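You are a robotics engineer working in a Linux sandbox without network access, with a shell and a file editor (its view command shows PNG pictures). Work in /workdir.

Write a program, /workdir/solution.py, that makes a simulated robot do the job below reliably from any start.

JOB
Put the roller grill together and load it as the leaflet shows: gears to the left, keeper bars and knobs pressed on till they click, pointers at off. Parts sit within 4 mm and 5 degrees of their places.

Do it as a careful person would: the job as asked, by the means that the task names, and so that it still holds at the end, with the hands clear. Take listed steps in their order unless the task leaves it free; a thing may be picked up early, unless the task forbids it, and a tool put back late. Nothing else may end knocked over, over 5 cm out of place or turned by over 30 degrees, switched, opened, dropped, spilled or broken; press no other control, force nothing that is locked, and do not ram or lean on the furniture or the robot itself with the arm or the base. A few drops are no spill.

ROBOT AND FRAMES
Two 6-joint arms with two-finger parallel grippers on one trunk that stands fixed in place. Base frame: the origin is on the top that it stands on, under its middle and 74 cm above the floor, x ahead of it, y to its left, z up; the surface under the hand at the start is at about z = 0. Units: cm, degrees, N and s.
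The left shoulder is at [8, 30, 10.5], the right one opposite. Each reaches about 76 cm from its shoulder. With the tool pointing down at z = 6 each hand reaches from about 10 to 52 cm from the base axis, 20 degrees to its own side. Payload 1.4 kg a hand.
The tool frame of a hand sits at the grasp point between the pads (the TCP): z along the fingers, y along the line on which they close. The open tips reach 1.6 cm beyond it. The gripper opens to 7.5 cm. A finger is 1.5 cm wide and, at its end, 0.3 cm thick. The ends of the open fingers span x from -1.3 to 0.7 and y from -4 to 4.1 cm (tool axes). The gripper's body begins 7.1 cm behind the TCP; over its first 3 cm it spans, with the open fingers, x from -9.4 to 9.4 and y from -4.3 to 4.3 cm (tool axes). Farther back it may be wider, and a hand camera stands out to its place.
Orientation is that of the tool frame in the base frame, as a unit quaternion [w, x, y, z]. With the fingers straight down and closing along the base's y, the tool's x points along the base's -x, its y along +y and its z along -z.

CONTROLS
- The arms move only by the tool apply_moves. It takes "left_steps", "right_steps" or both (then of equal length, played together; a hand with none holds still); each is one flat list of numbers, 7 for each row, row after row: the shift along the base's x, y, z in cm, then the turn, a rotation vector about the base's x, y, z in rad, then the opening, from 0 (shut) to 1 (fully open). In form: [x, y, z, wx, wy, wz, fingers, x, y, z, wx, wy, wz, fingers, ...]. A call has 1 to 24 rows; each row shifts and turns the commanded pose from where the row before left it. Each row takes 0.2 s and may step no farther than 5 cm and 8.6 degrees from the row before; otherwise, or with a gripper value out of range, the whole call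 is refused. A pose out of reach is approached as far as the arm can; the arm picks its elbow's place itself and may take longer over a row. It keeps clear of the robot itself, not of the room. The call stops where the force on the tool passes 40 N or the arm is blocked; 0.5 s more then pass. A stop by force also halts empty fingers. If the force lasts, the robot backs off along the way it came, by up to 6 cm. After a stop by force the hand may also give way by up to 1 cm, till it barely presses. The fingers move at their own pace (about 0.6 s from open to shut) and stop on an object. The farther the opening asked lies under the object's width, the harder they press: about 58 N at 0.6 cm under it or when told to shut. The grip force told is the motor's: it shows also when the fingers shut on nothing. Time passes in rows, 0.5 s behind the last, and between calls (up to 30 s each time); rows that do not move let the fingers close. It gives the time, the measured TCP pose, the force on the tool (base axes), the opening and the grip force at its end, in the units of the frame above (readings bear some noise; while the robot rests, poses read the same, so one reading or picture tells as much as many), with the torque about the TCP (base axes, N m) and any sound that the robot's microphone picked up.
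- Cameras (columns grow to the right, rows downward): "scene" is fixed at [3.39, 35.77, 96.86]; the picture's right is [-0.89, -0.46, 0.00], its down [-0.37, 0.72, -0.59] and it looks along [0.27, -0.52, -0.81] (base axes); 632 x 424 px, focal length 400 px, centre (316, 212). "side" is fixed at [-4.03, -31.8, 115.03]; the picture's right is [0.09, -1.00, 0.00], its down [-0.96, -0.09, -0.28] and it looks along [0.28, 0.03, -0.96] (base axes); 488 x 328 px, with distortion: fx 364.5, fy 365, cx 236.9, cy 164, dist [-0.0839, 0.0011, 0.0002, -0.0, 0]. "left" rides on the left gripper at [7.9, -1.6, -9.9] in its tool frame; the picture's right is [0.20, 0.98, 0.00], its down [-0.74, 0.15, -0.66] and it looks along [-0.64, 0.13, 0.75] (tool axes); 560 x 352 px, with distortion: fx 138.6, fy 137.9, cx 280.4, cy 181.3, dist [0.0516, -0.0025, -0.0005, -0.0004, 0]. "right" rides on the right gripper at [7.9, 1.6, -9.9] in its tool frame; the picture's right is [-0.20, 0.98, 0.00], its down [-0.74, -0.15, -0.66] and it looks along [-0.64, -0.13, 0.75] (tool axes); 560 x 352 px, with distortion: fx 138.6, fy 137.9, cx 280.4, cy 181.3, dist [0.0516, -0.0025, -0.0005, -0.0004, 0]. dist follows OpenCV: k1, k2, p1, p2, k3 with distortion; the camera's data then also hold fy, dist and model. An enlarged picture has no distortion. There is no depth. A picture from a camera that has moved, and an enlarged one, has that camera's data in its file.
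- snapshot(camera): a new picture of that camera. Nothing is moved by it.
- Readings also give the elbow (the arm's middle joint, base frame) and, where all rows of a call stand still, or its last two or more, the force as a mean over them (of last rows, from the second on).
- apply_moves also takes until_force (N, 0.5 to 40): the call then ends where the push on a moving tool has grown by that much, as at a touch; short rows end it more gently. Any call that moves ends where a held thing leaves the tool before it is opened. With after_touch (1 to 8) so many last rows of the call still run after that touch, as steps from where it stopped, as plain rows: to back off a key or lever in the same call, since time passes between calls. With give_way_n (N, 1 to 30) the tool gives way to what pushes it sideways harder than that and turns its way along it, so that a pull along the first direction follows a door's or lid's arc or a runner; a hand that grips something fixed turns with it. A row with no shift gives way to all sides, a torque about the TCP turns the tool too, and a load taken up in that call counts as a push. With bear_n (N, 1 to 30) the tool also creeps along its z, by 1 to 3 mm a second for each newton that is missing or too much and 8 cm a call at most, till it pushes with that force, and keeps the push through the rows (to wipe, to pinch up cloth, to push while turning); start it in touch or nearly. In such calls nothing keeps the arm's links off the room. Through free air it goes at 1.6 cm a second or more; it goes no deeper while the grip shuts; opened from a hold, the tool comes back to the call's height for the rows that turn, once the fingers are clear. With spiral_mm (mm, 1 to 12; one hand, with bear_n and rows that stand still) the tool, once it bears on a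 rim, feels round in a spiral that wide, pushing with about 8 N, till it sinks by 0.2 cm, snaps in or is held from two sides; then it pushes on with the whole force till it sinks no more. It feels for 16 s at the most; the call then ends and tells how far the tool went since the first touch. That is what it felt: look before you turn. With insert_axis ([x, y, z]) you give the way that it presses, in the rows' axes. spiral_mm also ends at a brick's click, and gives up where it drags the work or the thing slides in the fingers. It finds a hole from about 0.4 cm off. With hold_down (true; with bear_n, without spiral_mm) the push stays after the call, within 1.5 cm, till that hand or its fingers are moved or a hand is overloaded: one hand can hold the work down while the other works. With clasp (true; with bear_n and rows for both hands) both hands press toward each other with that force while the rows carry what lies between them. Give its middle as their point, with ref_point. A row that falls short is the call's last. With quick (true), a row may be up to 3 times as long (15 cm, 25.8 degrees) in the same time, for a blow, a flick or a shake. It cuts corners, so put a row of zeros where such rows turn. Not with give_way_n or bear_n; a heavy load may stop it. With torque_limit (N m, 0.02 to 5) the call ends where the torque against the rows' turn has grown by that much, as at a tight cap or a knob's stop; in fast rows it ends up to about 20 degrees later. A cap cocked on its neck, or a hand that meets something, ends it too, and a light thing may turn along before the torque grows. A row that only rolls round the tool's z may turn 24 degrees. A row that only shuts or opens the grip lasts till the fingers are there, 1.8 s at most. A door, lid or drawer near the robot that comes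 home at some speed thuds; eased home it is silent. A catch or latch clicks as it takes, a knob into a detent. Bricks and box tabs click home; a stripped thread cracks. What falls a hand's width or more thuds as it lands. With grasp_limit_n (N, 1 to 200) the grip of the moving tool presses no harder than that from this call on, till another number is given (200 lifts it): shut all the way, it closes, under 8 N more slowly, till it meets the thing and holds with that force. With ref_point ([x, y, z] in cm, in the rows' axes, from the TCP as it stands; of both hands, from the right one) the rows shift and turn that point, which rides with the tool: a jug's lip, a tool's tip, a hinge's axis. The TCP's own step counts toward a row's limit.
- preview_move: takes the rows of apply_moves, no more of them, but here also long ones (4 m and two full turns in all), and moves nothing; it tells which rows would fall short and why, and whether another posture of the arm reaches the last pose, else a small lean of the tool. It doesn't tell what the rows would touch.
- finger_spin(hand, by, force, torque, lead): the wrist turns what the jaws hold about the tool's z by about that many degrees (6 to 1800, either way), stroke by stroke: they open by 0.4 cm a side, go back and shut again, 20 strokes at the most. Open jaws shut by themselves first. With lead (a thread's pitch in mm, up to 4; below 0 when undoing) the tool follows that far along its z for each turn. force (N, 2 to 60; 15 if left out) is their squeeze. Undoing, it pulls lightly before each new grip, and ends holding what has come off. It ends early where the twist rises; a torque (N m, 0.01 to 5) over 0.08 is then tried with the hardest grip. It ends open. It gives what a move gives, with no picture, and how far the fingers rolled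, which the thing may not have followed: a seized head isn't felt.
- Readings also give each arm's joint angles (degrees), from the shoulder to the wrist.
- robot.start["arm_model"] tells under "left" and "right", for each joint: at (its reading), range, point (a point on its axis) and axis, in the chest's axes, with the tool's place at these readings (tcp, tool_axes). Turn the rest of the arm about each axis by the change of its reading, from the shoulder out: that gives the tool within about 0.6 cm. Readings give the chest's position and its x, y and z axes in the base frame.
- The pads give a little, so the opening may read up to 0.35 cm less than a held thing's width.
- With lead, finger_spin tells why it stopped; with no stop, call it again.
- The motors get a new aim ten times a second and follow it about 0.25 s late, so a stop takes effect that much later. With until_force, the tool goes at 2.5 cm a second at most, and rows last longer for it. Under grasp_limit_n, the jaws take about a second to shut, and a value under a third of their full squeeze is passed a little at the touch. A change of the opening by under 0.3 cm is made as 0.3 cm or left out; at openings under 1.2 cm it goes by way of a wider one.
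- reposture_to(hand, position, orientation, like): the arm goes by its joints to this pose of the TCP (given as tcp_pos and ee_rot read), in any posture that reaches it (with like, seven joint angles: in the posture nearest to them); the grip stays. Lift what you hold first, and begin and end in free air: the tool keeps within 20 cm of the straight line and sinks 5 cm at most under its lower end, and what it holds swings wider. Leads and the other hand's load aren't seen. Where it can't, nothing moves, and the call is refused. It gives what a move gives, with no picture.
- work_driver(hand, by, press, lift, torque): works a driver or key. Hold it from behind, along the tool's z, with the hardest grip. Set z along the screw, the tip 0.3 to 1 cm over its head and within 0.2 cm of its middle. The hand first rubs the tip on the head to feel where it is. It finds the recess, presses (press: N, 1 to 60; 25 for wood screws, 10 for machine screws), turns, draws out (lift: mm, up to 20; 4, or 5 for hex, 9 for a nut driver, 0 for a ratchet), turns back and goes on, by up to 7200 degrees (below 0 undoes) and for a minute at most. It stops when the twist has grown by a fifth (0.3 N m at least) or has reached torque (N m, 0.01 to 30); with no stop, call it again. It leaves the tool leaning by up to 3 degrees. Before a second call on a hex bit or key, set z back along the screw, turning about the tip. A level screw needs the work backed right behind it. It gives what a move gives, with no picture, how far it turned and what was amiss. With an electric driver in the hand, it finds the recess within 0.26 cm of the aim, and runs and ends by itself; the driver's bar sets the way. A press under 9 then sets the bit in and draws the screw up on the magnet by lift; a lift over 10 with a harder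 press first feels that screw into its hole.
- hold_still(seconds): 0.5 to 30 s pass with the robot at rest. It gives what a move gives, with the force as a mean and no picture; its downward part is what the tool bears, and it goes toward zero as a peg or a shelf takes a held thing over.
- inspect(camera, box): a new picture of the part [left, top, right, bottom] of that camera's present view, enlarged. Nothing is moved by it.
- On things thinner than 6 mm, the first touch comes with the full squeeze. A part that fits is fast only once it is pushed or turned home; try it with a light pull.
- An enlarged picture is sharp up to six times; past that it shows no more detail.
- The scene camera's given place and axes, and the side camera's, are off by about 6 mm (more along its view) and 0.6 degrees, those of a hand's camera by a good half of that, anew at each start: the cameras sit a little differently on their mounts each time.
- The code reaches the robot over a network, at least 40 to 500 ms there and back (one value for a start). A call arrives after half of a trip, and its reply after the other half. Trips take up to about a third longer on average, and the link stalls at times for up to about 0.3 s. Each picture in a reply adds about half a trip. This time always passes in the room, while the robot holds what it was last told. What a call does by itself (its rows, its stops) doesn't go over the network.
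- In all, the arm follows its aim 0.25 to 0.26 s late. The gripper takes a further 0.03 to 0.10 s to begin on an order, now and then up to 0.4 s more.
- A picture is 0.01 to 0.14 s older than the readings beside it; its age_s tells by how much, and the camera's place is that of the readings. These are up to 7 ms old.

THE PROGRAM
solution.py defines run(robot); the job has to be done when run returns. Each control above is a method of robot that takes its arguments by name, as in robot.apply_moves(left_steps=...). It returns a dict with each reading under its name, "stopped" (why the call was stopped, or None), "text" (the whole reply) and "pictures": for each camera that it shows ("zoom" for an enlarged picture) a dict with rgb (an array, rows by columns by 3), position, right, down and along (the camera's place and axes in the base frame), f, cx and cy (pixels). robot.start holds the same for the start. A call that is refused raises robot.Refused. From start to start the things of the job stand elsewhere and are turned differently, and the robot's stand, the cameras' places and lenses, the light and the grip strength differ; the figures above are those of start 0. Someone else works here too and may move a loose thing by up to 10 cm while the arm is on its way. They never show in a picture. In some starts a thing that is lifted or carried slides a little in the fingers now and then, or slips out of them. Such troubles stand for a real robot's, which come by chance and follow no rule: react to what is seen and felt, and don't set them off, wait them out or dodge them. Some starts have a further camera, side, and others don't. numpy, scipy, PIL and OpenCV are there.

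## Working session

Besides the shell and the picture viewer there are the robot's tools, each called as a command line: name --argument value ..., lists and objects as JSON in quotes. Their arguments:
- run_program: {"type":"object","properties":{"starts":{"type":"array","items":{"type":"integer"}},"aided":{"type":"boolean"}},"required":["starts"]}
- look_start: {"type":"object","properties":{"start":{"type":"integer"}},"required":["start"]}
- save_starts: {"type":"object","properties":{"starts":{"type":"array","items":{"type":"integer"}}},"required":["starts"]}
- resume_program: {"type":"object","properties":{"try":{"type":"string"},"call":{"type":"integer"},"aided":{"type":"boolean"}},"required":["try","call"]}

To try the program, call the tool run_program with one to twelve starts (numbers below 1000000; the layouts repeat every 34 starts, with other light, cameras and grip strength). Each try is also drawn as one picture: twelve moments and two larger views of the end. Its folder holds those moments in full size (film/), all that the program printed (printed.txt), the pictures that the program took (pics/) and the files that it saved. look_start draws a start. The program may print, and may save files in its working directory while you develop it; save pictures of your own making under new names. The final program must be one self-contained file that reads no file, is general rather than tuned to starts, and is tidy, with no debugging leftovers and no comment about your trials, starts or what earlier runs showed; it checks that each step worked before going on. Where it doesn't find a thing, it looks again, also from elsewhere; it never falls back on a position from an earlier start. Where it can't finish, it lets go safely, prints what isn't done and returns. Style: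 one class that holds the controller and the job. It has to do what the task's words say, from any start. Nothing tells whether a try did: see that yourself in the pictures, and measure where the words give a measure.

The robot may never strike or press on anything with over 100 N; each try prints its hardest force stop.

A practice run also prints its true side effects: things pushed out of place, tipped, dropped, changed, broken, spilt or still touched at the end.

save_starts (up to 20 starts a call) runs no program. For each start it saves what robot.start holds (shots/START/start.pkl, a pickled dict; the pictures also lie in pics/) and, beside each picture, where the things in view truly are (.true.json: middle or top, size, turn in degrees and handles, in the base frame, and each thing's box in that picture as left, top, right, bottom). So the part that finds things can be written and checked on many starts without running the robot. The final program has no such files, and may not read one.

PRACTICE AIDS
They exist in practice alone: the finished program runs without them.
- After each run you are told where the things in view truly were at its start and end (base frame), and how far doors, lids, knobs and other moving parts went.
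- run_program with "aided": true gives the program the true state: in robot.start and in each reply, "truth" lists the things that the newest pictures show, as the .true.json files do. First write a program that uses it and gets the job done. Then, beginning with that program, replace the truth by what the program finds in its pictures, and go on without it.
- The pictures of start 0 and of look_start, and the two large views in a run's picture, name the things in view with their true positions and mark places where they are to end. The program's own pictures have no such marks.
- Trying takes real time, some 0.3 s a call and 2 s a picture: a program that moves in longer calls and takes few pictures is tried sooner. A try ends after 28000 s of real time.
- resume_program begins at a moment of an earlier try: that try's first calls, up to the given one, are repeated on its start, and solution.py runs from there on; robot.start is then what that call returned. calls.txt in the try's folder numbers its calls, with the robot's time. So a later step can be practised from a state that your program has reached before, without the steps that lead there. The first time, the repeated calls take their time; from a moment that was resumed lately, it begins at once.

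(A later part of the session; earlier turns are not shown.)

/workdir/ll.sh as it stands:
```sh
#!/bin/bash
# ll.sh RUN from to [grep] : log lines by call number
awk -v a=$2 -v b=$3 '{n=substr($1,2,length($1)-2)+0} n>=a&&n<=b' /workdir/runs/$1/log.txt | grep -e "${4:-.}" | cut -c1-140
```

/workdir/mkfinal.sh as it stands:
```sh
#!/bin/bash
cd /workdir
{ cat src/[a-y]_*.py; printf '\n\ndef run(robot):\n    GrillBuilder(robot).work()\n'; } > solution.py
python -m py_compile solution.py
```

run_program --starts '[452,454,455,456,457,458,459,460,461,462,463,464]'

```text
start 452: the program ran to its end; ended at 1079 s after 766 calls; force stops 0; side effects: none; picture: runs/056_start452/film.png
truly, at the start (base frame, cm): roller grill middle [35.5, 1.4, 5.6], turned -98.0 degrees; drip pan middle [29.0, -25.8, 1.2], turned -90.0 degrees; steel roller middle [19.5, 20.2, 1.4], turned 88.0 degrees; steel roller middle [32.3, 32.3, 2.7], turned -94.0 degrees; steel roller middle [37.1, 32.0, 2.7], turned -94.0 degrees; steel roller middle [41.9, 31.6, 2.7], turned -94.0 degrees; steel roller middle [46.6, 31.2, 2.7], turned -94.0 degrees; bratwurst middle [55.3, -21.6, 2.1], turned -5.0 degrees; bratwurst middle [38.6, -47.8, 1.1], turned -91.0 degrees; bratwurst middle [54.4, -30.4, 2.1], turned -5.0 degrees; bratwurst middle [55.8, -47.1, 1.1], turned -160.0 degrees; keeper bar middle [32.4, -38.4, 0.7], turned -91.0 degrees; dial knob middle [56.7, 29.0, 1.0], turned 92.0 degrees; keeper bar middle [22.8, -45.9, 0.7], turned 82.0 degrees; dial knob middle [60.4, 36.0, 1.0], turned -179.0 degrees; roller rest middle [37.1, 32.0, 1.4], turned -94.0 degrees
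truly, at the end (base frame, cm): roller grill middle [35.5, 1.4, 5.6], turned -98.0 degrees; drip pan middle [34.2, -2.4, 2.4], turned -97.0 degrees; steel roller middle [27.9, -1.6, 7.8], turned -98.0 degrees; steel roller middle [38.6, -2.9, 7.8], turned -98.0 degrees; steel roller middle [42.2, -3.1, 7.8], turned -98.0 degrees; steel roller middle [35.0, -2.4, 7.8], turned -98.0 degrees; steel roller middle [31.4, -2.0, 7.8], turned -98.0 degrees; bratwurst middle [33.2, -2.2, 9.3], turned 82.0 degrees; bratwurst middle [40.4, -3.1, 9.3], turned 82.0 degrees; bratwurst middle [36.8, -2.7, 9.4], turned 82.0 degrees; bratwurst middle [29.6, -1.6, 9.4], turned -98.0 degrees; keeper bar middle [33.7, -12.6, 10.7], turned -98.0 degrees; dial knob middle [32.8, 12.9, 11.0], turned -98.0 degrees; keeper bar middle [36.4, 7.8, 10.7], turned -97.0 degrees; dial knob middle [42.3, 11.6, 11.0], turned -96.0 degrees; roller rest middle [37.0, 32.0, 1.4], turned -94.0 degrees

start 454: the program ran to its end; ended at 1115 s after 797 calls; force stops 0; side effects: none; picture: runs/056_start454/film.png
truly, at the start (base frame, cm): roller grill middle [35.0, -3.9, 5.6], turned -94.0 degrees; drip pan middle [32.7, -33.1, 1.2], turned 89.0 degrees; steel roller middle [18.8, 31.4, 1.4], turned 72.0 degrees; steel roller middle [27.8, 27.4, 2.7], turned -104.0 degrees; steel roller middle [32.4, 26.3, 2.7], turned -104.0 degrees; steel roller middle [37.1, 25.2, 2.7], turned -104.0 degrees; steel roller middle [41.8, 24.0, 2.7], turned -104.0 degrees; bratwurst middle [55.7, -27.9, 2.1], turned 1.0 degrees; bratwurst middle [52.4, -50.3, 1.1], turned 11.0 degrees; bratwurst middle [55.9, -36.7, 2.1], turned 1.0 degrees; bratwurst middle [56.0, -41.1, 2.1],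 turned 1.0 degrees; keeper bar middle [30.1, -46.5, 0.7], turned -89.0 degrees; dial knob middle [52.4, 25.8, 1.0], turned 159.0 degrees; keeper bar middle [30.3, -55.6, 0.7], turned -72.0 degrees; dial knob middle [64.0, 29.6, 1.0], turned 35.0 degrees; roller rest middle [32.4, 26.3, 1.4], turned -104.0 degrees
truly, at the end (base frame, cm): roller grill middle [35.0, -3.9, 5.6], turned -94.0 degrees; drip pan middle [33.8, -7.8, 2.4], turned -94.0 degrees; steel roller middle [27.5, -7.3, 7.8], turned -94.0 degrees; steel roller middle [34.7, -7.8, 7.8], turned -94.0 degrees; steel roller middle [31.2, -7.5, 7.8], turned -94.0 degrees; steel roller middle [41.9, -8.4, 7.8], turned -94.0 degrees; steel roller middle [38.3, -8.0, 7.8], turned -94.0 degrees; bratwurst middle [29.3, -7.5, 9.3], turned 86.0 degrees; bratwurst middle [36.5, -7.9, 9.4], turned 86.0 degrees; bratwurst middle [40.1, -8.2, 9.3], turned 86.0 degrees; bratwurst middle [32.9, -7.7, 9.4], turned 86.0 degrees; keeper bar middle [35.4, 2.5, 10.7], turned -94.0 degrees; dial knob middle [41.1, 6.7, 11.0], turned -93.0 degrees; keeper bar middle [34.0, -18.0, 10.7], turned -94.0 degrees; dial knob middle [31.5, 7.3, 11.0], turned -93.0 degrees; roller rest middle [32.4, 26.3, 1.4], turned -104.0 degrees

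start 455: the program ran to its end; ended at 1089 s after 787 calls; force stops 0; side effects: none; picture: runs/056_start455/film.png
truly, at the start (base frame, cm): roller grill middle [36.7, -10.2, 5.6], turned -90.0 degrees; drip pan middle [32.8, -37.0, 1.2], turned -91.0 degrees; steel roller middle [21.4, 23.7, 2.7], turned -91.0 degrees; steel roller middle [26.2, 23.6, 2.7], turned -91.0 degrees; steel roller middle [31.0, 23.5, 2.7], turned -91.0 degrees; steel roller middle [35.8, 23.5, 2.7], turned -91.0 degrees; steel roller middle [40.6, 23.4, 2.7], turned -91.0 degrees; bratwurst middle [52.5, -33.9, 2.1], turned 0.0 degrees; bratwurst middle [52.5, -38.3, 2.1], turned 0.0 degrees; bratwurst middle [52.5, -42.7, 2.1], turned 0.0 degrees; bratwurst middle [60.1, -57.5, 1.1], turned -16.0 degrees; keeper bar middle [20.8, -49.6, 0.7], turned -92.0 degrees; dial knob middle [63.4, 26.9, 1.0], turned 140.0 degrees; keeper bar middle [18.3, -55.9, 0.7], turned 83.0 degrees; dial knob middle [47.5, 38.4, 1.0], turned -106.0 degrees; roller rest middle [31.0, 23.5, 1.4], turned -91.0 degrees
truly, at the end (base frame, cm): roller grill middle [36.7, -10.2, 5.6], turned -90.0 degrees; drip pan middle [35.8, -14.0, 2.4], turned -91.0 degrees; steel roller middle [43.9, -14.0, 7.8], turned -90.0 degrees; steel roller middle [40.2, -13.9, 7.8], turned -90.0 degrees; steel roller middle [36.6, -14.1, 7.8], turned -90.0 degrees; steel roller middle [29.4, -14.0, 7.8], turned -90.0 degrees; steel roller middle [33.1, -14.0, 7.8], turned -90.0 degrees; bratwurst middle [42.0, -14.1, 9.3], turned 90.0 degrees; bratwurst middle [38.4, -13.9, 9.4], turned 90.0 degrees; bratwurst middle [34.9, -13.9, 9.4], turned 90.0 degrees; bratwurst middle [31.2, -13.8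, 9.3], turned 90.0 degrees; keeper bar middle [36.5, -24.3, 10.7], turned -90.0 degrees; dial knob middle [32.5, 0.8, 11.0], turned -90.0 degrees; keeper bar middle [36.7, -3.7, 10.7], turned 89.0 degrees; dial knob middle [42.1, 0.8, 11.0], turned -90.0 degrees; roller rest middle [31.1, 23.5, 1.4], turned -91.0 degrees

start 456: the program ran to its end; ended at 1281 s after 796 calls; force stops 0; side effects: none; picture: runs/056_start456/film.png
truly, at the start (base frame, cm): roller grill middle [38.4, 22.6, 5.6], turned -91.0 degrees; drip pan middle [19.6, -6.1, 1.2], turned 89.0 degrees; steel roller middle [18.8, 46.1, 1.4], turned -113.0 degrees; steel roller middle [31.4, 53.5, 2.7], turned -94.0 degrees; steel roller middle [36.2, 53.2, 2.7], turned -94.0 degrees; steel roller middle [41.0, 52.8, 2.7], turned -94.0 degrees; steel roller middle [45.8, 52.5, 2.7], turned -94.0 degrees; bratwurst middle [37.8, -2.4, 1.1], turned 75.0 degrees; bratwurst middle [52.5, -8.3, 2.1], turned 0.0 degrees; bratwurst middle [33.1, -25.5, 1.1], turned 164.0 degrees; bratwurst middle [54.7, -24.6, 1.1], turned 160.0 degrees; keeper bar middle [32.5, -19.8, 0.7], turned -90.0 degrees; dial knob middle [56.9, 47.6, 1.0], turned 150.0 degrees; keeper bar middle [25.4, -35.0, 0.7], turned 102.0 degrees; dial knob middle [61.3, 54.8, 1.0], turned -56.0 degrees; roller rest middle [36.2, 53.2, 1.4], turned -94.0 degrees
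truly, at the end (base frame, cm): roller grill middle [38.4, 22.6, 5.6], turned -91.0 degrees; drip pan middle [37.3, 18.6, 2.4], turned -91.0 degrees; steel roller middle [45.6, 18.8, 7.8], turned -91.0 degrees; steel roller middle [42.0, 18.8, 7.8], turned -91.0 degrees; steel roller middle [38.4, 18.9, 7.8], turned -91.0 degrees; steel roller middle [34.8, 19.0, 7.8], turned -91.0 degrees; steel roller middle [31.1, 19.0, 7.8], turned -91.0 degrees; bratwurst middle [43.8, 18.7, 9.3], turned -91.0 degrees; bratwurst middle [40.2, 18.8, 9.4], turned -91.0 degrees; bratwurst middle [33.0, 18.9, 9.3], turned -91.0 degrees; bratwurst middle [36.6, 18.9, 9.3], turned -91.0 degrees; keeper bar middle [38.5, 29.1, 10.7], turned 89.0 degrees; dial knob middle [34.4, 33.7, 11.0], turned -88.0 degrees; keeper bar middle [38.2, 8.5, 10.7], turned 89.0 degrees; dial knob middle [44.0, 33.6, 11.0], turned -89.0 degrees; roller rest middle [35.9, 53.2, 1.4], turned -94.0 degrees

start 457: the program ran to its end; ended at 1128 s after 717 calls; force stops 0; side effects: none; picture: runs/056_start457/film.png
truly, at the start (base frame, cm): roller grill middle [37.6, -20.4, 5.6], turned -87.0 degrees; drip pan middle [31.6, -46.8, 1.2], turned -90.0 degrees; steel roller middle [19.0, 12.6, 2.7], turned -89.0 degrees; steel roller middle [23.8, 12.7, 2.7], turned -89.0 degrees; steel roller middle [28.6, 12.7, 2.7], turned -89.0 degrees; steel roller middle [33.4, 12.8, 2.7], turned -89.0 degrees; steel roller middle [38.2, 12.9, 2.7], turned -89.0 degrees; bratwurst middle [52.9, -42.8, 2.1], turned 26.0 degrees; bratwurst middle [54.9, -46.7, 2.1], turned 26.0 degrees; bratwurst middle [25.4, -73.5, 1.1], turned -22.0 degrees; bratwurst middle [54.1, -63.8, 1.1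], turned 161.0 degrees; keeper bar middle [32.5, -59.8, 0.7], turned -90.0 degrees; dial knob middle [47.4, 18.5, 1.0], turned -58.0 degrees; keeper bar middle [27.4, -64.5, 0.7], turned -97.0 degrees; dial knob middle [60.3, 19.0, 1.0], turned 140.0 degrees; roller rest middle [28.6, 12.7, 1.4], turned -89.0 degrees
truly, at the end (base frame, cm): roller grill middle [37.6, -20.4, 5.6], turned -87.0 degrees; drip pan middle [36.9, -24.1, 2.4], turned -87.0 degrees; steel roller middle [45.0, -23.8, 7.8], turned -87.0 degrees; steel roller middle [41.4, -23.9, 7.8], turned -87.0 degrees; steel roller middle [37.8, -24.1, 7.8], turned -87.0 degrees; steel roller middle [34.2, -24.2, 7.8], turned -87.0 degrees; steel roller middle [30.6, -24.4, 7.8], turned -87.0 degrees; bratwurst middle [39.6, -24.1, 9.4], turned 93.0 degrees; bratwurst middle [36.0, -24.2, 9.3], turned 93.0 degrees; bratwurst middle [43.2, -23.9, 9.3], turned 93.0 degrees; bratwurst middle [32.4, -24.4, 9.3], turned -87.0 degrees; keeper bar middle [37.3, -13.9, 10.7], turned -87.0 degrees; dial knob middle [42.5, -9.1, 11.0], turned -88.0 degrees; keeper bar middle [38.3, -34.4, 10.7], turned -88.0 degrees; dial knob middle [32.9, -9.6, 11.0], turned -87.0 degrees; sausage board middle [55.7, -48.4, 1.1], turned 26.0 degrees

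start 458: the program ran to its end; ended at 1046 s after 763 calls; force stops 0; side effects: none; picture: runs/056_start458/film.png
truly, at the start (base frame, cm): roller grill middle [36.7, 0.6, 5.6], turned -84.0 degrees; drip pan middle [28.8, -27.1, 1.2], turned -92.0 degrees; steel roller middle [17.7, 24.3, 1.4], turned 93.0 degrees; steel roller middle [30.3, 30.1, 2.7], turned -84.0 degrees; steel roller middle [35.0, 30.6, 2.7], turned -84.0 degrees; steel roller middle [39.8, 31.2, 2.7], turned -84.0 degrees; steel roller middle [44.6, 31.7, 2.7], turned -84.0 degrees; bratwurst middle [50.9, -22.5, 2.1], turned 3.0 degrees; bratwurst middle [51.2, -26.9, 2.1], turned 3.0 degrees; bratwurst middle [51.4, -31.3, 2.1], turned 3.0 degrees; bratwurst middle [53.0, -47.6, 1.1], turned 140.0 degrees; keeper bar middle [28.9, -41.4, 0.7], turned -86.0 degrees; dial knob middle [54.6, 28.7, 1.0], turned -90.0 degrees; keeper bar middle [32.8, -47.8, 0.7], turned 77.0 degrees; dial knob middle [56.9, 36.0, 1.0], turned 87.0 degrees; roller rest middle [35.0, 30.6, 1.4], turned -84.0 degrees
truly, at the end (base frame, cm): roller grill middle [36.7, 0.6, 5.6], turned -84.0 degrees; drip pan middle [36.3, -3.4, 2.4], turned -84.0 degrees; steel roller middle [29.8, -4.1, 7.8], turned -84.0 degrees; steel roller middle [40.6, -3.0, 7.8], turned -84.0 degrees; steel roller middle [44.2, -2.5, 7.8], turned -84.0 degrees; steel roller middle [37.0, -3.1, 7.8], turned -84.0 degrees; steel roller middle [33.5, -3.8, 7.8], turned -84.0 degrees; bratwurst middle [31.7, -3.8, 9.3], turned 96.0 degrees; bratwurst middle [35.3, -3.6, 9.4], turned 96.0 degrees; bratwurst middle [42.4, -2.8, 9.3], turned 96.0 degrees; bratwurst middle [38.8, -3.2, 9.3], turned -84.0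 degrees; keeper bar middle [38.0, -13.5, 10.7], turned -84.0 degrees; dial knob middle [40.9, 12.0, 11.0], turned -86.0 degrees; keeper bar middle [36.0, 7.0, 10.7], turned 95.0 degrees; dial knob middle [31.4, 11.1, 11.0], turned -83.0 degrees; roller rest middle [35.0, 30.6, 1.4], turned -84.0 degrees

start 459: the program ran to its end; ended at 1017 s after 735 calls; force stops 0; side effects: none; picture: runs/056_start459/film.png
truly, at the start (base frame, cm): roller grill middle [34.5, 0.0, 5.6], turned -88.0 degrees; drip pan middle [29.5, -27.1, 1.2], turned -90.0 degrees; steel roller middle [20.1, 31.2, 1.4], turned 77.0 degrees; steel roller middle [32.3, 33.5, 2.7], turned -86.0 degrees; steel roller middle [37.1, 33.9, 2.7], turned -86.0 degrees; steel roller middle [41.9, 34.2, 2.7], turned -86.0 degrees; steel roller middle [46.7, 34.6, 2.7], turned -86.0 degrees; bratwurst middle [55.1, -22.1, 2.1], turned 0.0 degrees; bratwurst middle [61.6, -44.4, 1.1], turned -135.0 degrees; bratwurst middle [55.1, -30.9, 2.1], turned 0.0 degrees; bratwurst middle [38.9, -53.2, 1.1], turned 148.0 degrees; keeper bar middle [31.9, -39.8, 0.7], turned -96.0 degrees; dial knob middle [53.7, 30.3, 1.0], turned 52.0 degrees; keeper bar middle [32.5, -44.4, 0.7], turned -90.0 degrees; dial knob middle [55.9, 44.6, 1.0], turned -39.0 degrees; roller rest middle [37.1, 33.9, 1.4], turned -86.0 degrees
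truly, at the end (base frame, cm): roller grill middle [34.5, 0.0, 5.6], turned -88.0 degrees; drip pan middle [33.8, -3.9, 2.4], turned -87.0 degrees; steel roller middle [27.4, -4.2, 7.8], turned -88.0 degrees; steel roller middle [34.7, -3.9, 7.8], turned -88.0 degrees; steel roller middle [38.2, -3.7, 7.8], turned -88.0 degrees; steel roller middle [41.9, -3.6, 7.8], turned -88.0 degrees; steel roller middle [31.0, -4.1, 7.8], turned -88.0 degrees; bratwurst middle [32.8, -3.9, 9.3], turned 92.0 degrees; bratwurst middle [29.2, -4.0, 9.3], turned -88.0 degrees; bratwurst middle [36.4, -3.9, 9.4], turned 92.0 degrees; bratwurst middle [40.0, -3.7, 9.3], turned -88.0 degrees; keeper bar middle [35.0, -14.1, 10.7], turned -88.0 degrees; dial knob middle [39.4, 11.2, 11.0], turned -86.0 degrees; keeper bar middle [34.2, 6.5, 10.7], turned -88.0 degrees; dial knob middle [29.8, 10.8, 11.0], turned -88.0 degrees; roller rest middle [37.1, 33.9, 1.4], turned -86.0 degrees

start 460: the program ran to its end; ended at 1392 s after 851 calls; force stops 0; side effects: none; picture: runs/056_start460/film.png
truly, at the start (base frame, cm): roller grill middle [34.1, 11.1, 5.6], turned -99.0 degrees; drip pan middle [30.0, -16.5, 1.2], turned -88.0 degrees; steel roller middle [17.3, 44.7, 1.7], turned -52.0 degrees; steel roller middle [29.4, 41.6, 2.7], turned -84.0 degrees; steel roller middle [34.2, 42.1, 2.7], turned -84.0 degrees; steel roller middle [38.9, 42.6, 2.7], turned -84.0 degrees; steel roller middle [43.7, 43.1, 2.7], turned -84.0 degrees; bratwurst middle [43.0, -12.6, 1.1], turned 75.0 degrees; bratwurst middle [61.6, -17.2, 1.7], turned -2.0 degrees; bratwurst middle [56.3, -32.7, 1.1], turned -2.0 degrees; bratwurst middle [54.3, -26.1, 2.1],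 turned 3.0 degrees; keeper bar middle [36.1, -33.9, 0.7], turned -87.0 degrees; dial knob middle [54.8, 40.5, 1.0], turned 69.0 degrees; keeper bar middle [44.4, -41.0, 0.7], turned -105.0 degrees; dial knob middle [52.3, 46.4, 1.0], turned 114.0 degrees; sausage board middle [53.9, -19.5, 1.1], turned 3.0 degrees
truly, at the end (base frame, cm): roller grill middle [34.1, 11.1, 5.6], turned -99.0 degrees; drip pan middle [32.6, 7.3, 2.4], turned -100.0 degrees; steel roller middle [33.4, 7.3, 7.8], turned -99.0 degrees; steel roller middle [26.3, 8.7, 7.8], turned -99.0 degrees; steel roller middle [29.9, 7.9, 7.8], turned -99.0 degrees; steel roller middle [40.6, 6.1, 7.8], turned -99.0 degrees; steel roller middle [37.0, 6.7, 7.8], turned -99.0 degrees; bratwurst middle [31.7, 7.8, 9.4], turned 81.0 degrees; bratwurst middle [28.1, 8.4, 9.3], turned 81.0 degrees; bratwurst middle [38.7, 6.2, 9.3], turned 81.0 degrees; bratwurst middle [35.2, 7.0, 9.3], turned 81.0 degrees; keeper bar middle [35.1, 17.6, 10.7], turned -99.0 degrees; dial knob middle [31.7, 22.7, 11.0], turned -98.0 degrees; keeper bar middle [31.8, -2.8, 10.7], turned -99.0 degrees; dial knob middle [41.2, 21.1, 11.0], turned -99.0 degrees; roller rest middle [34.1, 42.1, 1.4], turned -84.0 degrees

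start 461: the program ran to its end; ended at 1342 s after 812 calls; force stops 0; side effects: none; picture: runs/056_start461/film.png
truly, at the start (base frame, cm): roller grill middle [33.9, -9.7, 5.6], turned -97.0 degrees; drip pan middle [31.6, -36.8, 1.2], turned -90.0 degrees; steel roller middle [21.5, 20.3, 2.7], turned -78.0 degrees; steel roller middle [26.2, 21.3, 2.7], turned -78.0 degrees; steel roller middle [30.9, 22.3, 2.7], turned -78.0 degrees; steel roller middle [35.6, 23.3, 2.7], turned -78.0 degrees; steel roller middle [40.3, 24.3, 2.7], turned -78.0 degrees; bratwurst middle [54.5, -32.7, 2.1], turned -4.0 degrees; bratwurst middle [54.3, -37.1, 2.1], turned -4.0 degrees; bratwurst middle [54.0, -41.5, 2.1], turned -4.0 degrees; bratwurst middle [60.8, -53.1, 1.1], turned 2.0 degrees; keeper bar middle [24.1, -49.4, 0.7], turned -93.0 degrees; dial knob middle [51.6, 22.6, 1.0], turned -122.0 degrees; keeper bar middle [34.2, -59.1, 0.7], turned -75.0 degrees; dial knob middle [65.1, 28.7, 1.0], turned 63.0 degrees; roller rest middle [30.9, 22.3, 1.4], turned -78.0 degrees
truly, at the end (base frame, cm): roller grill middle [33.9, -9.7, 5.6], turned -97.0 degrees; drip pan middle [32.7, -13.3, 2.4], turned -97.0 degrees; steel roller middle [40.7, -14.3, 7.8], turned -97.0 degrees; steel roller middle [37.0, -13.7, 7.8], turned -97.0 degrees; steel roller middle [29.9, -12.9, 7.8], turned -97.0 degrees; steel roller middle [26.3, -12.5, 7.8], turned -97.0 degrees; steel roller middle [33.5, -13.5, 7.8], turned -97.0 degrees; bratwurst middle [31.7, -13.2, 9.3], turned 83.0 degrees; bratwurst middle [38.8, -14.1, 9.3], turned 83.0 degrees; bratwurst middle [35.3, -13.6, 9.4], turned 83.0 degrees; bratwurst middle [28.1, -12.7,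 9.3], turned 83.0 degrees; keeper bar middle [34.7, -3.2, 10.7], turned -97.0 degrees; dial knob middle [40.6, 0.6, 11.0], turned -97.0 degrees; keeper bar middle [32.2, -23.7, 10.7], turned -97.0 degrees; dial knob middle [31.1, 1.7, 11.0], turned -96.0 degrees; roller rest middle [31.0, 22.3, 1.4], turned -78.0 degrees

start 462: the program ran to its end; ended at 972 s after 696 calls; force stops 0; side effects: none; picture: runs/056_start462/film.png
truly, at the start (base frame, cm): roller grill middle [32.9, -19.6, 5.6], turned -94.0 degrees; drip pan middle [31.6, -46.8, 1.2], turned -90.0 degrees; steel roller middle [16.0, 14.5, 1.4], turned -129.0 degrees; steel roller middle [29.5, 12.0, 2.7], turned -79.0 degrees; steel roller middle [34.2, 12.9, 2.7], turned -79.0 degrees; steel roller middle [39.0, 13.8, 2.7], turned -79.0 degrees; steel roller middle [43.7, 14.7, 2.7], turned -79.0 degrees; bratwurst middle [53.2, -46.5, 2.1], turned 0.0 degrees; bratwurst middle [53.2, -50.9, 2.1], turned 0.0 degrees; bratwurst middle [39.7, -73.7, 1.1], turned 6.0 degrees; bratwurst middle [55.5, -66.2, 1.4], turned -64.0 degrees; keeper bar middle [29.6, -61.0, 0.7], turned -97.0 degrees; dial knob middle [56.0, 13.7, 1.0], turned -58.0 degrees; keeper bar middle [33.4, -65.8, 0.7], turned -91.0 degrees; dial knob middle [64.0, 17.4, 1.0], turned 96.0 degrees; roller rest middle [34.2, 12.9, 1.4], turned -79.0 degrees
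truly, at the end (base frame, cm): roller grill middle [32.9, -19.6, 5.6], turned -94.0 degrees; drip pan middle [31.7, -23.2, 2.4], turned -94.0 degrees; steel roller middle [39.9, -24.1, 7.8], turned -94.0 degrees; steel roller middle [36.3, -23.7, 7.8], turned -94.0 degrees; steel roller middle [32.7, -23.4, 7.8], turned -94.0 degrees; steel roller middle [29.0, -23.1, 7.8], turned -94.0 degrees; steel roller middle [25.5, -22.8, 7.8], turned -94.0 degrees; bratwurst middle [34.5, -23.7, 9.3], turned 86.0 degrees; bratwurst middle [38.1, -24.0, 9.4], turned 86.0 degrees; bratwurst middle [30.8, -23.4, 9.3], turned 86.0 degrees; bratwurst middle [27.3, -22.9, 9.4], turned 86.0 degrees; keeper bar middle [33.4, -13.1, 10.7], turned -94.0 degrees; dial knob middle [39.2, -9.1, 11.0], turned -93.0 degrees; keeper bar middle [31.9, -33.7, 10.7], turned -95.0 degrees; dial knob middle [29.6, -8.3, 11.0], turned -95.0 degrees; sausage board middle [53.1, -53.3, 1.1], turned 0.0 degrees

start 463: the program ran to its end; ended at 1229 s after 770 calls; force stops 0; side effects: none; picture: runs/056_start463/film.png
truly, at the start (base frame, cm): roller grill middle [37.9, -7.6, 5.6], turned -92.0 degrees; drip pan middle [30.9, -36.5, 1.2], turned 89.0 degrees; steel roller middle [16.9, 17.4, 1.4], turned -91.0 degrees; steel roller middle [22.7, 18.4, 1.4], turned -85.0 degrees; steel roller middle [36.7, 23.0, 2.7], turned -91.0 degrees; steel roller middle [41.5, 22.9, 2.7], turned -91.0 degrees; steel roller middle [46.3, 22.8, 2.7], turned -91.0 degrees; bratwurst middle [52.5, -33.9, 2.1], turned 0.0 degrees; bratwurst middle [36.1, -62.9, 1.1], turned -125.0 degrees; bratwurst middle [52.5, -42.7, 2.1], turned 0.0 degrees; bratwurst middle [57.3,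 -56.7, 1.1], turned 180.0 degrees; keeper bar middle [30.9, -49.6, 0.7], turned -92.0 degrees; dial knob middle [60.2, 21.0, 1.0], turned -107.0 degrees; keeper bar middle [28.7, -54.1, 0.7], turned -91.0 degrees; dial knob middle [56.5, 26.8, 1.0], turned -77.0 degrees; roller rest middle [36.7, 23.0, 1.4], turned -91.0 degrees
truly, at the end (base frame, cm): roller grill middle [37.9, -7.6, 5.6], turned -92.0 degrees; drip pan middle [37.0, -11.3, 2.4], turned -92.0 degrees; steel roller middle [45.0, -11.8, 7.8], turned -92.0 degrees; steel roller middle [41.4, -11.5, 7.8], turned -92.0 degrees; steel roller middle [37.8, -11.5, 7.8], turned -92.0 degrees; steel roller middle [34.1, -11.4, 7.8], turned -92.0 degrees; steel roller middle [30.6, -11.1, 7.8], turned -92.0 degrees; bratwurst middle [43.2, -11.8, 9.3], turned 88.0 degrees; bratwurst middle [39.6, -11.6, 9.4], turned 88.0 degrees; bratwurst middle [36.0, -11.4, 9.3], turned 88.0 degrees; bratwurst middle [32.4, -11.1, 9.4], turned -92.0 degrees; keeper bar middle [38.2, -1.1, 10.7], turned -92.0 degrees; dial knob middle [34.2, 3.6, 11.0], turned -92.0 degrees; keeper bar middle [37.4, -21.7, 10.7], turned -93.0 degrees; dial knob middle [43.8, 3.2, 11.0], turned -92.0 degrees; sausage board middle [52.5, -40.6, 1.1], turned 0.0 degrees

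start 464: the program ran to its end; ended at 1103 s after 700 calls; force stops 0; side effects: none; picture: runs/056_start464/film.png
truly, at the start (base frame, cm): roller grill middle [36.4, -7.1, 5.6], turned -90.0 degrees; drip pan middle [35.7, -34.9, 1.2], turned -85.0 degrees; steel roller middle [18.1, 20.2, 2.7], turned -78.0 degrees; steel roller middle [22.8, 21.2, 2.7], turned -78.0 degrees; steel roller middle [27.5, 22.2, 2.7], turned -78.0 degrees; steel roller middle [32.2, 23.2, 2.7], turned -78.0 degrees; steel roller middle [36.9, 24.2, 2.7], turned -78.0 degrees; bratwurst middle [55.6, -36.6, 2.1], turned 9.0 degrees; bratwurst middle [56.3, -41.0, 2.1], turned 9.0 degrees; bratwurst middle [57.0, -45.3, 2.1], turned 9.0 degrees; bratwurst middle [57.4, -55.9, 1.1], turned 175.0 degrees; keeper bar middle [26.4, -50.1, 0.7], turned -81.0 degrees; dial knob middle [50.2, 19.1, 1.0], turned 178.0 degrees; keeper bar middle [38.3, -58.8, 0.7], turned -81.0 degrees; dial knob middle [66.1, 26.3, 1.0], turned 25.0 degrees; roller rest middle [27.5, 22.2, 1.4], turned -78.0 degrees
truly, at the end (base frame, cm): roller grill middle [36.4, -7.1, 5.6], turned -90.0 degrees; drip pan middle [35.6, -10.9, 2.4], turned -90.0 degrees; steel roller middle [43.6, -10.9, 7.8], turned -90.0 degrees; steel roller middle [40.0, -11.0, 7.8], turned -90.0 degrees; steel roller middle [36.4, -11.0, 7.8], turned -90.0 degrees; steel roller middle [32.8, -11.1, 7.8], turned -90.0 degrees; steel roller middle [29.2, -11.1, 7.8], turned -90.0 degrees; bratwurst middle [34.6, -10.9, 9.3], turned 90.0 degrees; bratwurst middle [41.9, -10.9, 9.3], turned 90.0 degrees; bratwurst middle [38.2, -10.8, 9.4], turned 90.0 degrees; bratwurst middle [31.0, -10.8, 9.4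], turned -90.0 degrees; keeper bar middle [36.4, -0.6, 10.7], turned -90.0 degrees; dial knob middle [41.8, 3.9, 11.0], turned -90.0 degrees; keeper bar middle [36.4, -21.2, 10.7], turned -90.0 degrees; dial knob middle [32.2, 3.9, 11.0], turned -91.0 degrees; roller rest middle [27.5, 22.2, 1.4], turned -78.0 degrees
```

```bash
cd /workdir && cp -r src old/src_1950 && cat > resid.py <<'E'
import numpy as np,sys
np.set_printoptions(precision=2,suppress=True,linewidth=200)
# start: grill x y yaw | pan | 5 rollers | 4 bratwursts | 2 keepers | 2 knobs (any order within keepers/knobs)
P=[];B=[];R=[]
for line in sys.stdin:
    k,*s=line.split()
    v=np.array(s,float); g=v[0]+1j*v[1]; p=v[3::2]+1j*v[4::2]; l=(p-g)*np.exp(-1j*np.radians(v[2]))
    ref=np.array([0,-6.5,14.1,-11+5.4j,-11-4.2j]); got=np.r_[0,l[10:]]; want=ref[abs(got[:,None]-ref).argmin(1)]
    r=np.exp(-1j*np.angle(((got-got.mean())*np.conj(want-want.mean())).sum())); l=(l-got.mean())*r+want.mean()
    ro=l[1:6]; ro=ro[np.argsort(-ro.imag)]-3.8-3.6j*np.arange(2,-3,-1)
    b=l[6:10]; b=b[np.argsort(-b.imag)]-3.8-1j*np.array([5.4,1.8,-1.8,-5.4]); P.append(l[0]-3.8+0.88j); B+=list(b); R+=list(ro)
    print(k,'pan',np.array([P[-1].real,P[-1].imag]),'roller max',abs(ro).max().round(2),'brat max',abs(b).max().round(2))
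for n,a in(('pan',P),('roller',R),('brat',B)): a=np.array(a); print(n,np.round(a.mean(),2),a.real.std().round(2),a.imag.std().round(2),'max',abs(a).max().round(2))
E
python resid.py <<'E'
452 35.5 1.4 -98 34.2 -2.4 27.9 -1.6 38.6 -2.9 42.2 -3.1 35.0 -2.4 31.4 -2.0 33.2 -2.2 40.4 -3.1 36.8 -2.7 29.6 -1.6 33.7 -12.6 32.8 12.9 36.4 7.8 42.3 11.6
454 35.0 -3.9 -94 33.8 -7.8 27.5 -7.3 34.7 -7.8 31.2 -7.5 41.9 -8.4 38.3 -8.0 29.3 -7.5 36.5 -7.9 40.1 -8.2 32.9 -7.7 35.4 2.5 41.1 6.7 34.0 -18.0 31.5 7.3
455 36.7 -10.2 -90 35.8 -14.0 43.9 -14.0 40.2 -13.9 36.6 -14.1 29.4 -14.0 33.1 -14.0 42.0 -14.1 38.4 -13.9 34.9 -13.9 31.2 -13.8 36.5 -24.3 32.5 0.8 36.7 -3.7 42.1 0.8
456 38.4 22.6 -91 37.3 18.6 45.6 18.8 42.0 18.8 38.4 18.9 34.8 19.0 31.1 19.0 43.8 18.7 40.2 18.8 33.0 18.9 36.6 18.9 38.5 29.1 34.4 33.7 38.2 8.5 44.0 33.6
457 37.6 -20.4 -87 36.9 -24.1 45.0 -23.8 41.4 -23.9 37.8 -24.1 34.2 -24.2 30.6 -24.4 39.6 -24.1 36.0 -24.2 43.2 -23.9 32.4 -24.4 37.3 -13.9 42.5 -9.1 38.3 -34.4 32.9 -9.6
458 36.7 0.6 -84 36.3 -3.4 29.8 -4.1 40.6 -3.0 44.2 -2.5 37.0 -3.1 33.5 -3.8 31.7 -3.8 35.3 -3.6 42.4 -2.8 38.8 -3.2 38.0 -13.5 40.9 12.0 36.0 7.0 31.4 11.1
459 34.5 0.0 -88 33.8 -3.9 27.4 -4.2 34.7 -3.9 38.2 -3.7 41.9 -3.6 31.0 -4.1 32.8 -3.9 29.2 -4.0 36.4 -3.9 40.0 -3.7 35.0 -14.1 39.4 11.2 34.2 6.5 29.8 10.8
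460 34.1 11.1 -99 32.6 7.3 33.4 7.3 26.3 8.7 29.9 7.9 40.6 6.1 37.0 6.7 31.7 7.8 28.1 8.4 38.7 6.2 35.2 7.0 35.1 17.6 31.7 22.7 31.8 -2.8 41.2 21.1
461 33.9 -9.7 -97 32.7 -13.3 40.7 -14.3 37.0 -13.7 29.9 -12.9 26.3 -12.5 33.5 -13.5 31.7 -13.2 38.8 -14.1 35.3 -13.6 28.1 -12.7 34.7 -3.2 40.6 0.6 32.2 -23.7 31.1 1.7
462 32.9 -19.6 -94 31.7 -23.2 39.9 -24.1 36.3 -23.7 32.7 -23.4 29.0 -23.1 25.5 -22.8 34.5 -23.7 38.1 -24.0 30.8 -23.4 27.3 -22.9 33.4 -13.1 39.2 -9.1 31.9 -33.7 29.6 -8.3
463 37.9 -7.6 -92 37.0 -11.3 45.0 -11.8 41.4 -11.5 37.8 -11.5 34.1 -11.4 30.6 -11.1 43.2 -11.8 39.6 -11.6 36.0 -11.4 32.4 -11.1 38.2 -1.1 34.2 3.6 37.4 -21.7 43.8 3.2
464 36.4 -7.1 -90 35.6 -10.9 43.6 -10.9 40.0 -11.0 36.4 -11.0 32.8 -11.1 29.2 -11.1 34.6 -10.9 41.9 -10.9 38.2 -10.8 31.0 -10.8 36.4 -0.6 41.8 3.9 36.4 -21.2 32.2 3.9
E
for r in runs/056_*; do grep -h "SETBACK\|STOP\|GIVEUP\|NOTALL" $r/log.txt | cut -c1-120 | sed "s/^/${r: -3} /"; done
```

```text
452 pan [0.14 0.06] roller max 0.21 brat max 0.1
454 pan [ 0.13 -0.03] roller max 0.19 brat max 0.14
455 pan [0.01 0.07] roller max 0.12 brat max 0.16
456 pan [ 0.24 -0.17] roller max 0.13 brat max 0.06
457 pan [-0.11 -0.02] roller max 0.14 brat max 0.05
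458 pan [0.1  0.15] roller max 0.23 brat max 0.21
459 pan [0.06 0.07] roller max 0.15 brat max 0.17
460 pan [0.22 0.04] roller max 0.16 brat max 0.33
461 pan [-0.07  0.11] roller max 0.2 brat max 0.11
462 pan [-0.13 -0.08] roller max 0.16 brat max 0.2
463 pan [-0.05  0.09] roller max 0.19 brat max 0.2
464 pan [0.   0.08] roller max 0.2 brat max 0.1
pan (0.05+0.03j) 0.12 0.09 max 0.3
roller (0.02+0.01j) 0.11 0.04 max 0.23
brat (0.03+0.01j) 0.11 0.04 max 0.33
452 [477] SETBACK in bring : the knob isn't where it was seen @ fetch grasp sight_loose sight_loose
454 [375] SETBACK in bring : the roller isn't where it was seen @ fetch grasp sight_loose sight_loose
454 [387] SETBACK in look_from_above : there is no free way for the left arm @ travel
455 [283] SETBACK in guide : the roller hangs up @ 
455 [284] SETBACK in mount : the roller doesn't go into its place @ mount centre
455 [414] SETBACK in bring : the keeper bar isn't where it was seen @ fetch grasp sight_loose sight_loose
456 [391] STOP stopped in row 6 (left hand): the held thing left the tool; the commanded pose is now the measured one
456 [393] SETBACK in bring : the keeper bar slipped out of the fingers @ fetch lift drive drive send
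458 [624] STOP stopped in row 7 (right hand): the held thing left the tool; the commanded pose is now the measured one
458 [626] SETBACK in bring : the bratwurst slipped out of the fingers @ fetch lift drive drive send
459 [89] SETBACK in bring : the drip pan isn't where it was seen @ fetch approach sight_loose sight_loose
460 [207] STOP stopped in row 7 (left hand): the held thing left the tool; the commanded pose is now the measured one
460 [209] SETBACK in bring : the roller slipped out of the fingers @ fetch lift drive drive send
460 [273] STOP stopped in row 7 (left hand): the held thing left the tool; the commanded pose is now the measured one
460 [275] SETBACK in bring : the roller slipped out of the fingers @ fetch lift drive drive send
460 [484] STOP stopped in row 7 (left hand): the held thing left the tool; the commanded pose is now the measured one
460 [486] SETBACK in bring : the keeper bar slipped out of the fingers @ fetch lift drive drive send
460 [812] SETBACK in mount : the hand can't get the bratwurst to its place @ mount present
461 [380] SETBACK in bring : the keeper bar isn't where it was seen @ fetch grasp sight_loose sight_loose
461 [611] SETBACK in bring : the knob doesn't sit in its place @ confirm
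463 [707] STOP stopped in row 8 (right hand): the held thing left the tool; the commanded pose is now the measured one
463 [709] SETBACK in mount : the bratwurst slipped out of the fingers @ mount present hover travel drive drive send
463 [714] SETBACK in bring : the bratwurst slipped out of the fingers @ 
```

```bash
cd /workdir && ./ll.sh 056_start455 266 300 | cut -c1-135 | grep -v "grill 0\|steer" | head -30; echo; ./ll.sh 056_start461 588 640 | cut -c1-125 | grep -v "grill 0\|steer\| v.* knob" | head -40; echo; ./ll.sh 056_start460 795 830 | cut -c1-125 | grep -v "grill 0\|steer" | head -20
```

```text
[267]  v59 roller 0.68/0.71 [-0.05 -0.03 0 0 0.5 -0.3]
[267]  v59 roller 0.68/0.71 [-0.06 -0.04 0.01 0 0.5 -0.3]
[267]  seat [0.16 -0.24 4.67 -0 1.3 -0.3]
[271]  v60 roller 0.67/0.71 [-0.01 -0.03 -0.01 0 0.1 -0.3]
[271]  v60 roller 0.67/0.71 [-0.01 -0.03 -0.01 0 0.1 -0.3]
[271]  seat [0.05 -0.1 3.97 -0 0 -0.4]
[274]  v61 roller 0.66/0.71 [-0 -0.03 -0.01 -0 0.2 -0.2]
[274]  v61 roller 0.67/0.71 [-0 -0.02 -0.01 -0 0.2 -0.2]
[274]  seat [0.03 0.01 4.08 -0 0.1 0.2]
[283] SETBACK in guide : the roller hangs up @ 
[284]  v62 roller 0.73/0.45 [0.03 -0.06 0.03 0.1 -0.4 -0.8]
[284]  v62 roller 0.74/0.44 [0.07 -0.07 0.03 0.1 -0.6 -1]
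[284]  seat [-0.08 -0.02 1.49 0 0.4 -0.7]
[284] SETBACK in mount : the roller doesn't go into its place @ mount centre
[285] MOUNT
[289]  v63 roller 0.76/0.71 [0.1 0.03 0.08 0 0.4 0.2]
[289]  v63 roller 0.76/0.71 [0.09 0.01 0.1 0 0.3 0.1]
[289]  seat [-0.39 -0.19 8.39 0 -2.9 0.3]
[291]  v64 roller 0.69/0.71 [-0.09 -0.02 0.07 -0 0.2 -0.1]
[291]  v64 roller 0.69/0.71 [-0.11 -0.04 0.1 0 0.2 -0.2]
[291]  seat [0.09 -0.08 4.91 -0 0.5 -0.4]
[296]  v65 roller 0.67/0.71 [-0.03 -0.03 0.03 0 0 -0.2]
[296]  v65 roller 0.67/0.71 [-0.04 -0.04 0.05 0 0 -0.3]
[296]  seat [-0.01 -0.23 4.27 0 -0.1 -0.6]

[589] CHECK knob [-0.02 -0.05 0.44 -0.5 0.1 -4]
[597] GRILL moved [0.03 0.32 0.02 -0.1 0 0.1]
[606] CHECK knob [-0.02 0.02 0.29 0.3 0 -4.3]
[611] CHECK knob [0.04 -0.14 0.46 -0.4 0.5 -3.3]
[611] SETBACK in bring : the knob doesn't sit in its place @ confirm
[619] GRILL moved [-0.12 0.16 -0.31 0.1 0.2 -0.1]
[627] survey v146 [64 29 0] missing [0, 0, 0, 0, 0, 0, 0]
[627] FOUND knob[30.4 1.6 11.7 -101]0.80 roll[30 22.1 0.4 -79]0.74 saus[53.5 -39.9 0.3 176]0.82 brat[60.2 -53.8 1.1 2]0.86 br
[627] FOUND knob[30.4 1.6 11.7 -101]0.80 roll[30 22.1 0.4 -79]0.74 saus[53.5 -39.9 0.3 176]0.82 brat[60.2 -53.8 1.1 2]0.86 br
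[627] PLAN knob left 0.47 [30.4 1.6 11.7 -101]
[631]  v147 first [0.8, 0.8, 0.68, 0.8, 0.8] [0.1 0.14 -0.57 0 0 -0.9]
[631] PLAN knob left 0.46 [30.6 1.5 11.2 -102]
[635]  v148 first [0.83, 0.83, 0.67, 0.8, 0.82] [0.08 -0.08 -0.21 0 0 0.3]

[796]  v179 first [0.82] [0.09 0.03 0.29 0 -0.1 -0]
[799]  v180 bratwu 0.82/1.00 [-0.05 0.16 -0.23 -0 0.3 0.2]
[810]   fingers 0.00 -> 2.16 2.50
[812]  v181 bratwu 0.80/0.72 [-0.15 0.03 -0.03 0 -0 -0.1]
[812] MOUNT
[812] SETBACK in mount : the hand can't get the bratwurst to its place @ mount present
[818] GRILL moved [-0.17 0.09 0.03 0.4 -0.2 0.1]
[818] MOUNT
[826]  v183 bratwu 0.59/0.64 [0.04 0.02 -0.04 0.1 0.1 0.3]
[826]  v183 bratwu 0.81/0.64 [-0.23 0.02 0.61 -0.1 -0.6 -0.6]
[826]  seat [-0.27 0.26 6.44 -0 -0.8 -0.5]
[828]  v184 bratwu 0.82/0.75 [-0 0.02 0.04 -0.1 -0.5 -0.2]
[828]  seat [-0.07 -0.11 2.28 0 -0.6 0.6]
```

```bash
cd /workdir && grep -h "SETBACK.*slipped out.*@ [a-z]" runs/0{28,31,40,43,50,53,54,55,56}_*/log.txt | sed 's/.*: the //; s/ slipped out of the fingers @/:/; s/drive drive send//' | sort | uniq -c; ls -d runs/0{28,31,40,43,50,53,54,55,56}_* | wc -l; ./mkfinal.sh; wc solution.py; awk 'length>150' solution.py | wc -l; grep -n "print(\|#" solution.py | cut -c1-120
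```

```text
      5 bratwurst: fetch lift 
      2 bratwurst: mount present hover travel 
      2 bratwurst: mount present hover travel drive send
      2 drip pan: fetch lift 
      2 drip pan: fetch lift drive send
      1 drip pan: mount present hover travel 
      2 drip pan: mount present hover travel drive send
      1 keeper bar: fetch lay_down hover travel drive send
      3 keeper bar: fetch lift 
      3 keeper bar: fetch lift drive send
      1 keeper bar: mount present hover travel 
      1 knob: fetch lay_down hover travel 
      1 knob: fetch lay_down steer steer slide 
      2 roller: fetch lift 
      1 roller: find_grill find_grill look_near look_from_above park travel 
      1 roller: park travel 
103
 1755 12144 98812 solution.py
2
19:# ---------------------------------------------------------------- geometry
185:# ---------------------------------------------------------------- the things of the job
421:# ---------------------------------------------------------------- fitting shapes to pictures
619:# ---------------------------------------------------------------- the arms
742:# ---------------------------------------------------------------- the controller and the job
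796:    # ------------------------------------------------------------ moving
996:    # ------------------------------------------------------------ looking
1062:    # ------------------------------------------------------------ calibrating the arms on the grill
1136:    # ------------------------------------------------------------ finding things
1295:    # ------------------------------------------------------------ looking closely
1364:    # ------------------------------------------------------------ choosing arm and grasp
1449:    # ------------------------------------------------------------ taking and placing
1672:    # ------------------------------------------------------------ the job
1746:            print(f"Stopped: {self.trouble}. Not in place: {', '.join(left)}.")
```

```bash
cd /workdir && awk 'length>140 {print FILENAME": "FNR": "length}' src/*.py; awk 'length>146' solution.py; grep -n "PAN = make_kind" -A8 solution.py; sed -n '/^def make_kind/,/^PITCHES/p' solution.py
```

```text
src/c_vision.py: 169: 147
src/d_arm.py: 115: 143
src/e_move.py: 28: 141
src/e_move.py: 93: 151
src/f_see.py: 79: 149
src/f_see.py: 108: 142
src/f_see.py: 200: 143
src/f_see.py: 238: 147
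src/g_plan.py: 43: 143
src/g_plan.py: 68: 153
src/h_job.py: 76: 141
        for weight, (column, row), direction, tone in zip(*(item.tolist() for item in (weights / weights.sum(), corners, directions, line.tones))):
        place = {name: self.reply[f"{arm.name}_{key}"] for name, key in (("position", "tcp_pos"), ("orientation", "ee_rot"), ("like", "joint angles"))}
                if good < wanted and self.attempt(self.look_from_above, arm, self.grill_bounds(0 if self.things else 10), 35 if self.things else 40):
                if found.share > 0.5 and not any(overlap(make_thing(kind, found.pose), other) for other in self.loose(*PARTS) + self.seated(kind)):
        middles = np.vstack([box(range(8, 52, 3), range(-54, 55, 4), [0]) + self.table[1] * Y, box(shifts, shifts, [0]) + thing.pose[:3, 3] * (1, 1, 0)])
331:PAN = make_kind(
332-    "drip pan", pan_solids(), 0.4, [block((-9.15, 9.15), (-8.6, 10.4), (-1.2, 0.8)), block((-2.2, 2.2), (-10.4, -8.6), (-1.2, 1.2))],
333-    make_grasps((0, -9.43, 0), (0, 180), (-10, -5, 0, 5, 10, 20, 30, 40), [(0, 0), (1.2, 0.2), (-1.2, 0.2)], 0.6),
334-    pan_wall_grasps(), height=1.2, turns=pose(0.9 * Y) @ BOTH_WAYS @ pose(-0.9 * Y), doubtful=0.06, sure=0.75,
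335-    width=2.0, play=1.6, drop=0.3, lead=(0.05, -0.06), slack=0.29,
336-    balls=beads(np.vstack([box(np.linspace(-8.2, 8.2, 5), np.linspace(-7.6, 9.4, 5), [-0.2]), [(0, -9.5, 0)]]), 0.95),
337-    seats=pose([(BAY_MIDDLE, -0.88, FLOOR + 1.2)]), stops=[(0, -1.2, 9), (0, -1.2, 4.5), (0, -1.2, 0.7), (0, 0, 0.15)])
338-ROLLER = make_kind(
339-    "roller", roller_solids(), 0.3, [block((-8.2, 8.4), (0, 0), (0, 0), 1.31)],
def make_kind(name, solids, spacing, blocks, grasps=(), makeshifts=(), **more):
    """A kind of thing. Beside its shape, its grasps and the blocks that stand for it as an obstacle, it has:

    makeshifts: further grasps, which serve only to move it about on the table;
    height, raised, lean: how high its middle lies over the table, how much higher on a stand, and how unevenly;
    flips, round: the turns that leave it the same, and whether any turn about its x axis does;
    turns, doubtful: the turns that are hard to tell apart from afar, and by how much a turned fit has to be better;
    sure: the score of a fit that shows it for sure;
    fallen: its shapes where it has fallen over; toned: whether its tone still tells it apart in a hand; balls: what stands for it there;
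    width, gap, play: how wide it is between the fingers, and how much wider they open to take it and to let it go;
    seats, stops: its places in the grill, and the offsets from them at which it is lined up on the way in;
    drop: how far over its seat it is let go; lead: how far it is aimed towards the hand camera and the back, against its drift;
    clicks: whether it is pressed home; slack: how far off its seat it may end.
    """
    usual = dict(height=0.0, raised=0.0, lean=0.01, flips=spins(Z, [0]), turns=spins(Z, [0]), doubtful=0.0, round=False, sure=0.73,
                 fallen=[], toned=True, squeeze=200, gap=1.5, play=1.0, seats=[None], drop=0.0, lead=(0, 0), clicks=False, slack=0.45)
    every = [*grasps, *makeshifts]
    return Record(name=name, shape=make_shape(solids, spacing), blocks=blocks, grasps=np.array([tool for tool, _ in every]),
                  costs=np.array([cost for _, cost in every]), barred=np.repeat([0, np.inf], [len(grasps), len(makeshifts)]),
                  **{**usual, **more})


PITCHES = (-30, -20, -10, 0, 8, 16, 24, 32, 39, 45)
```

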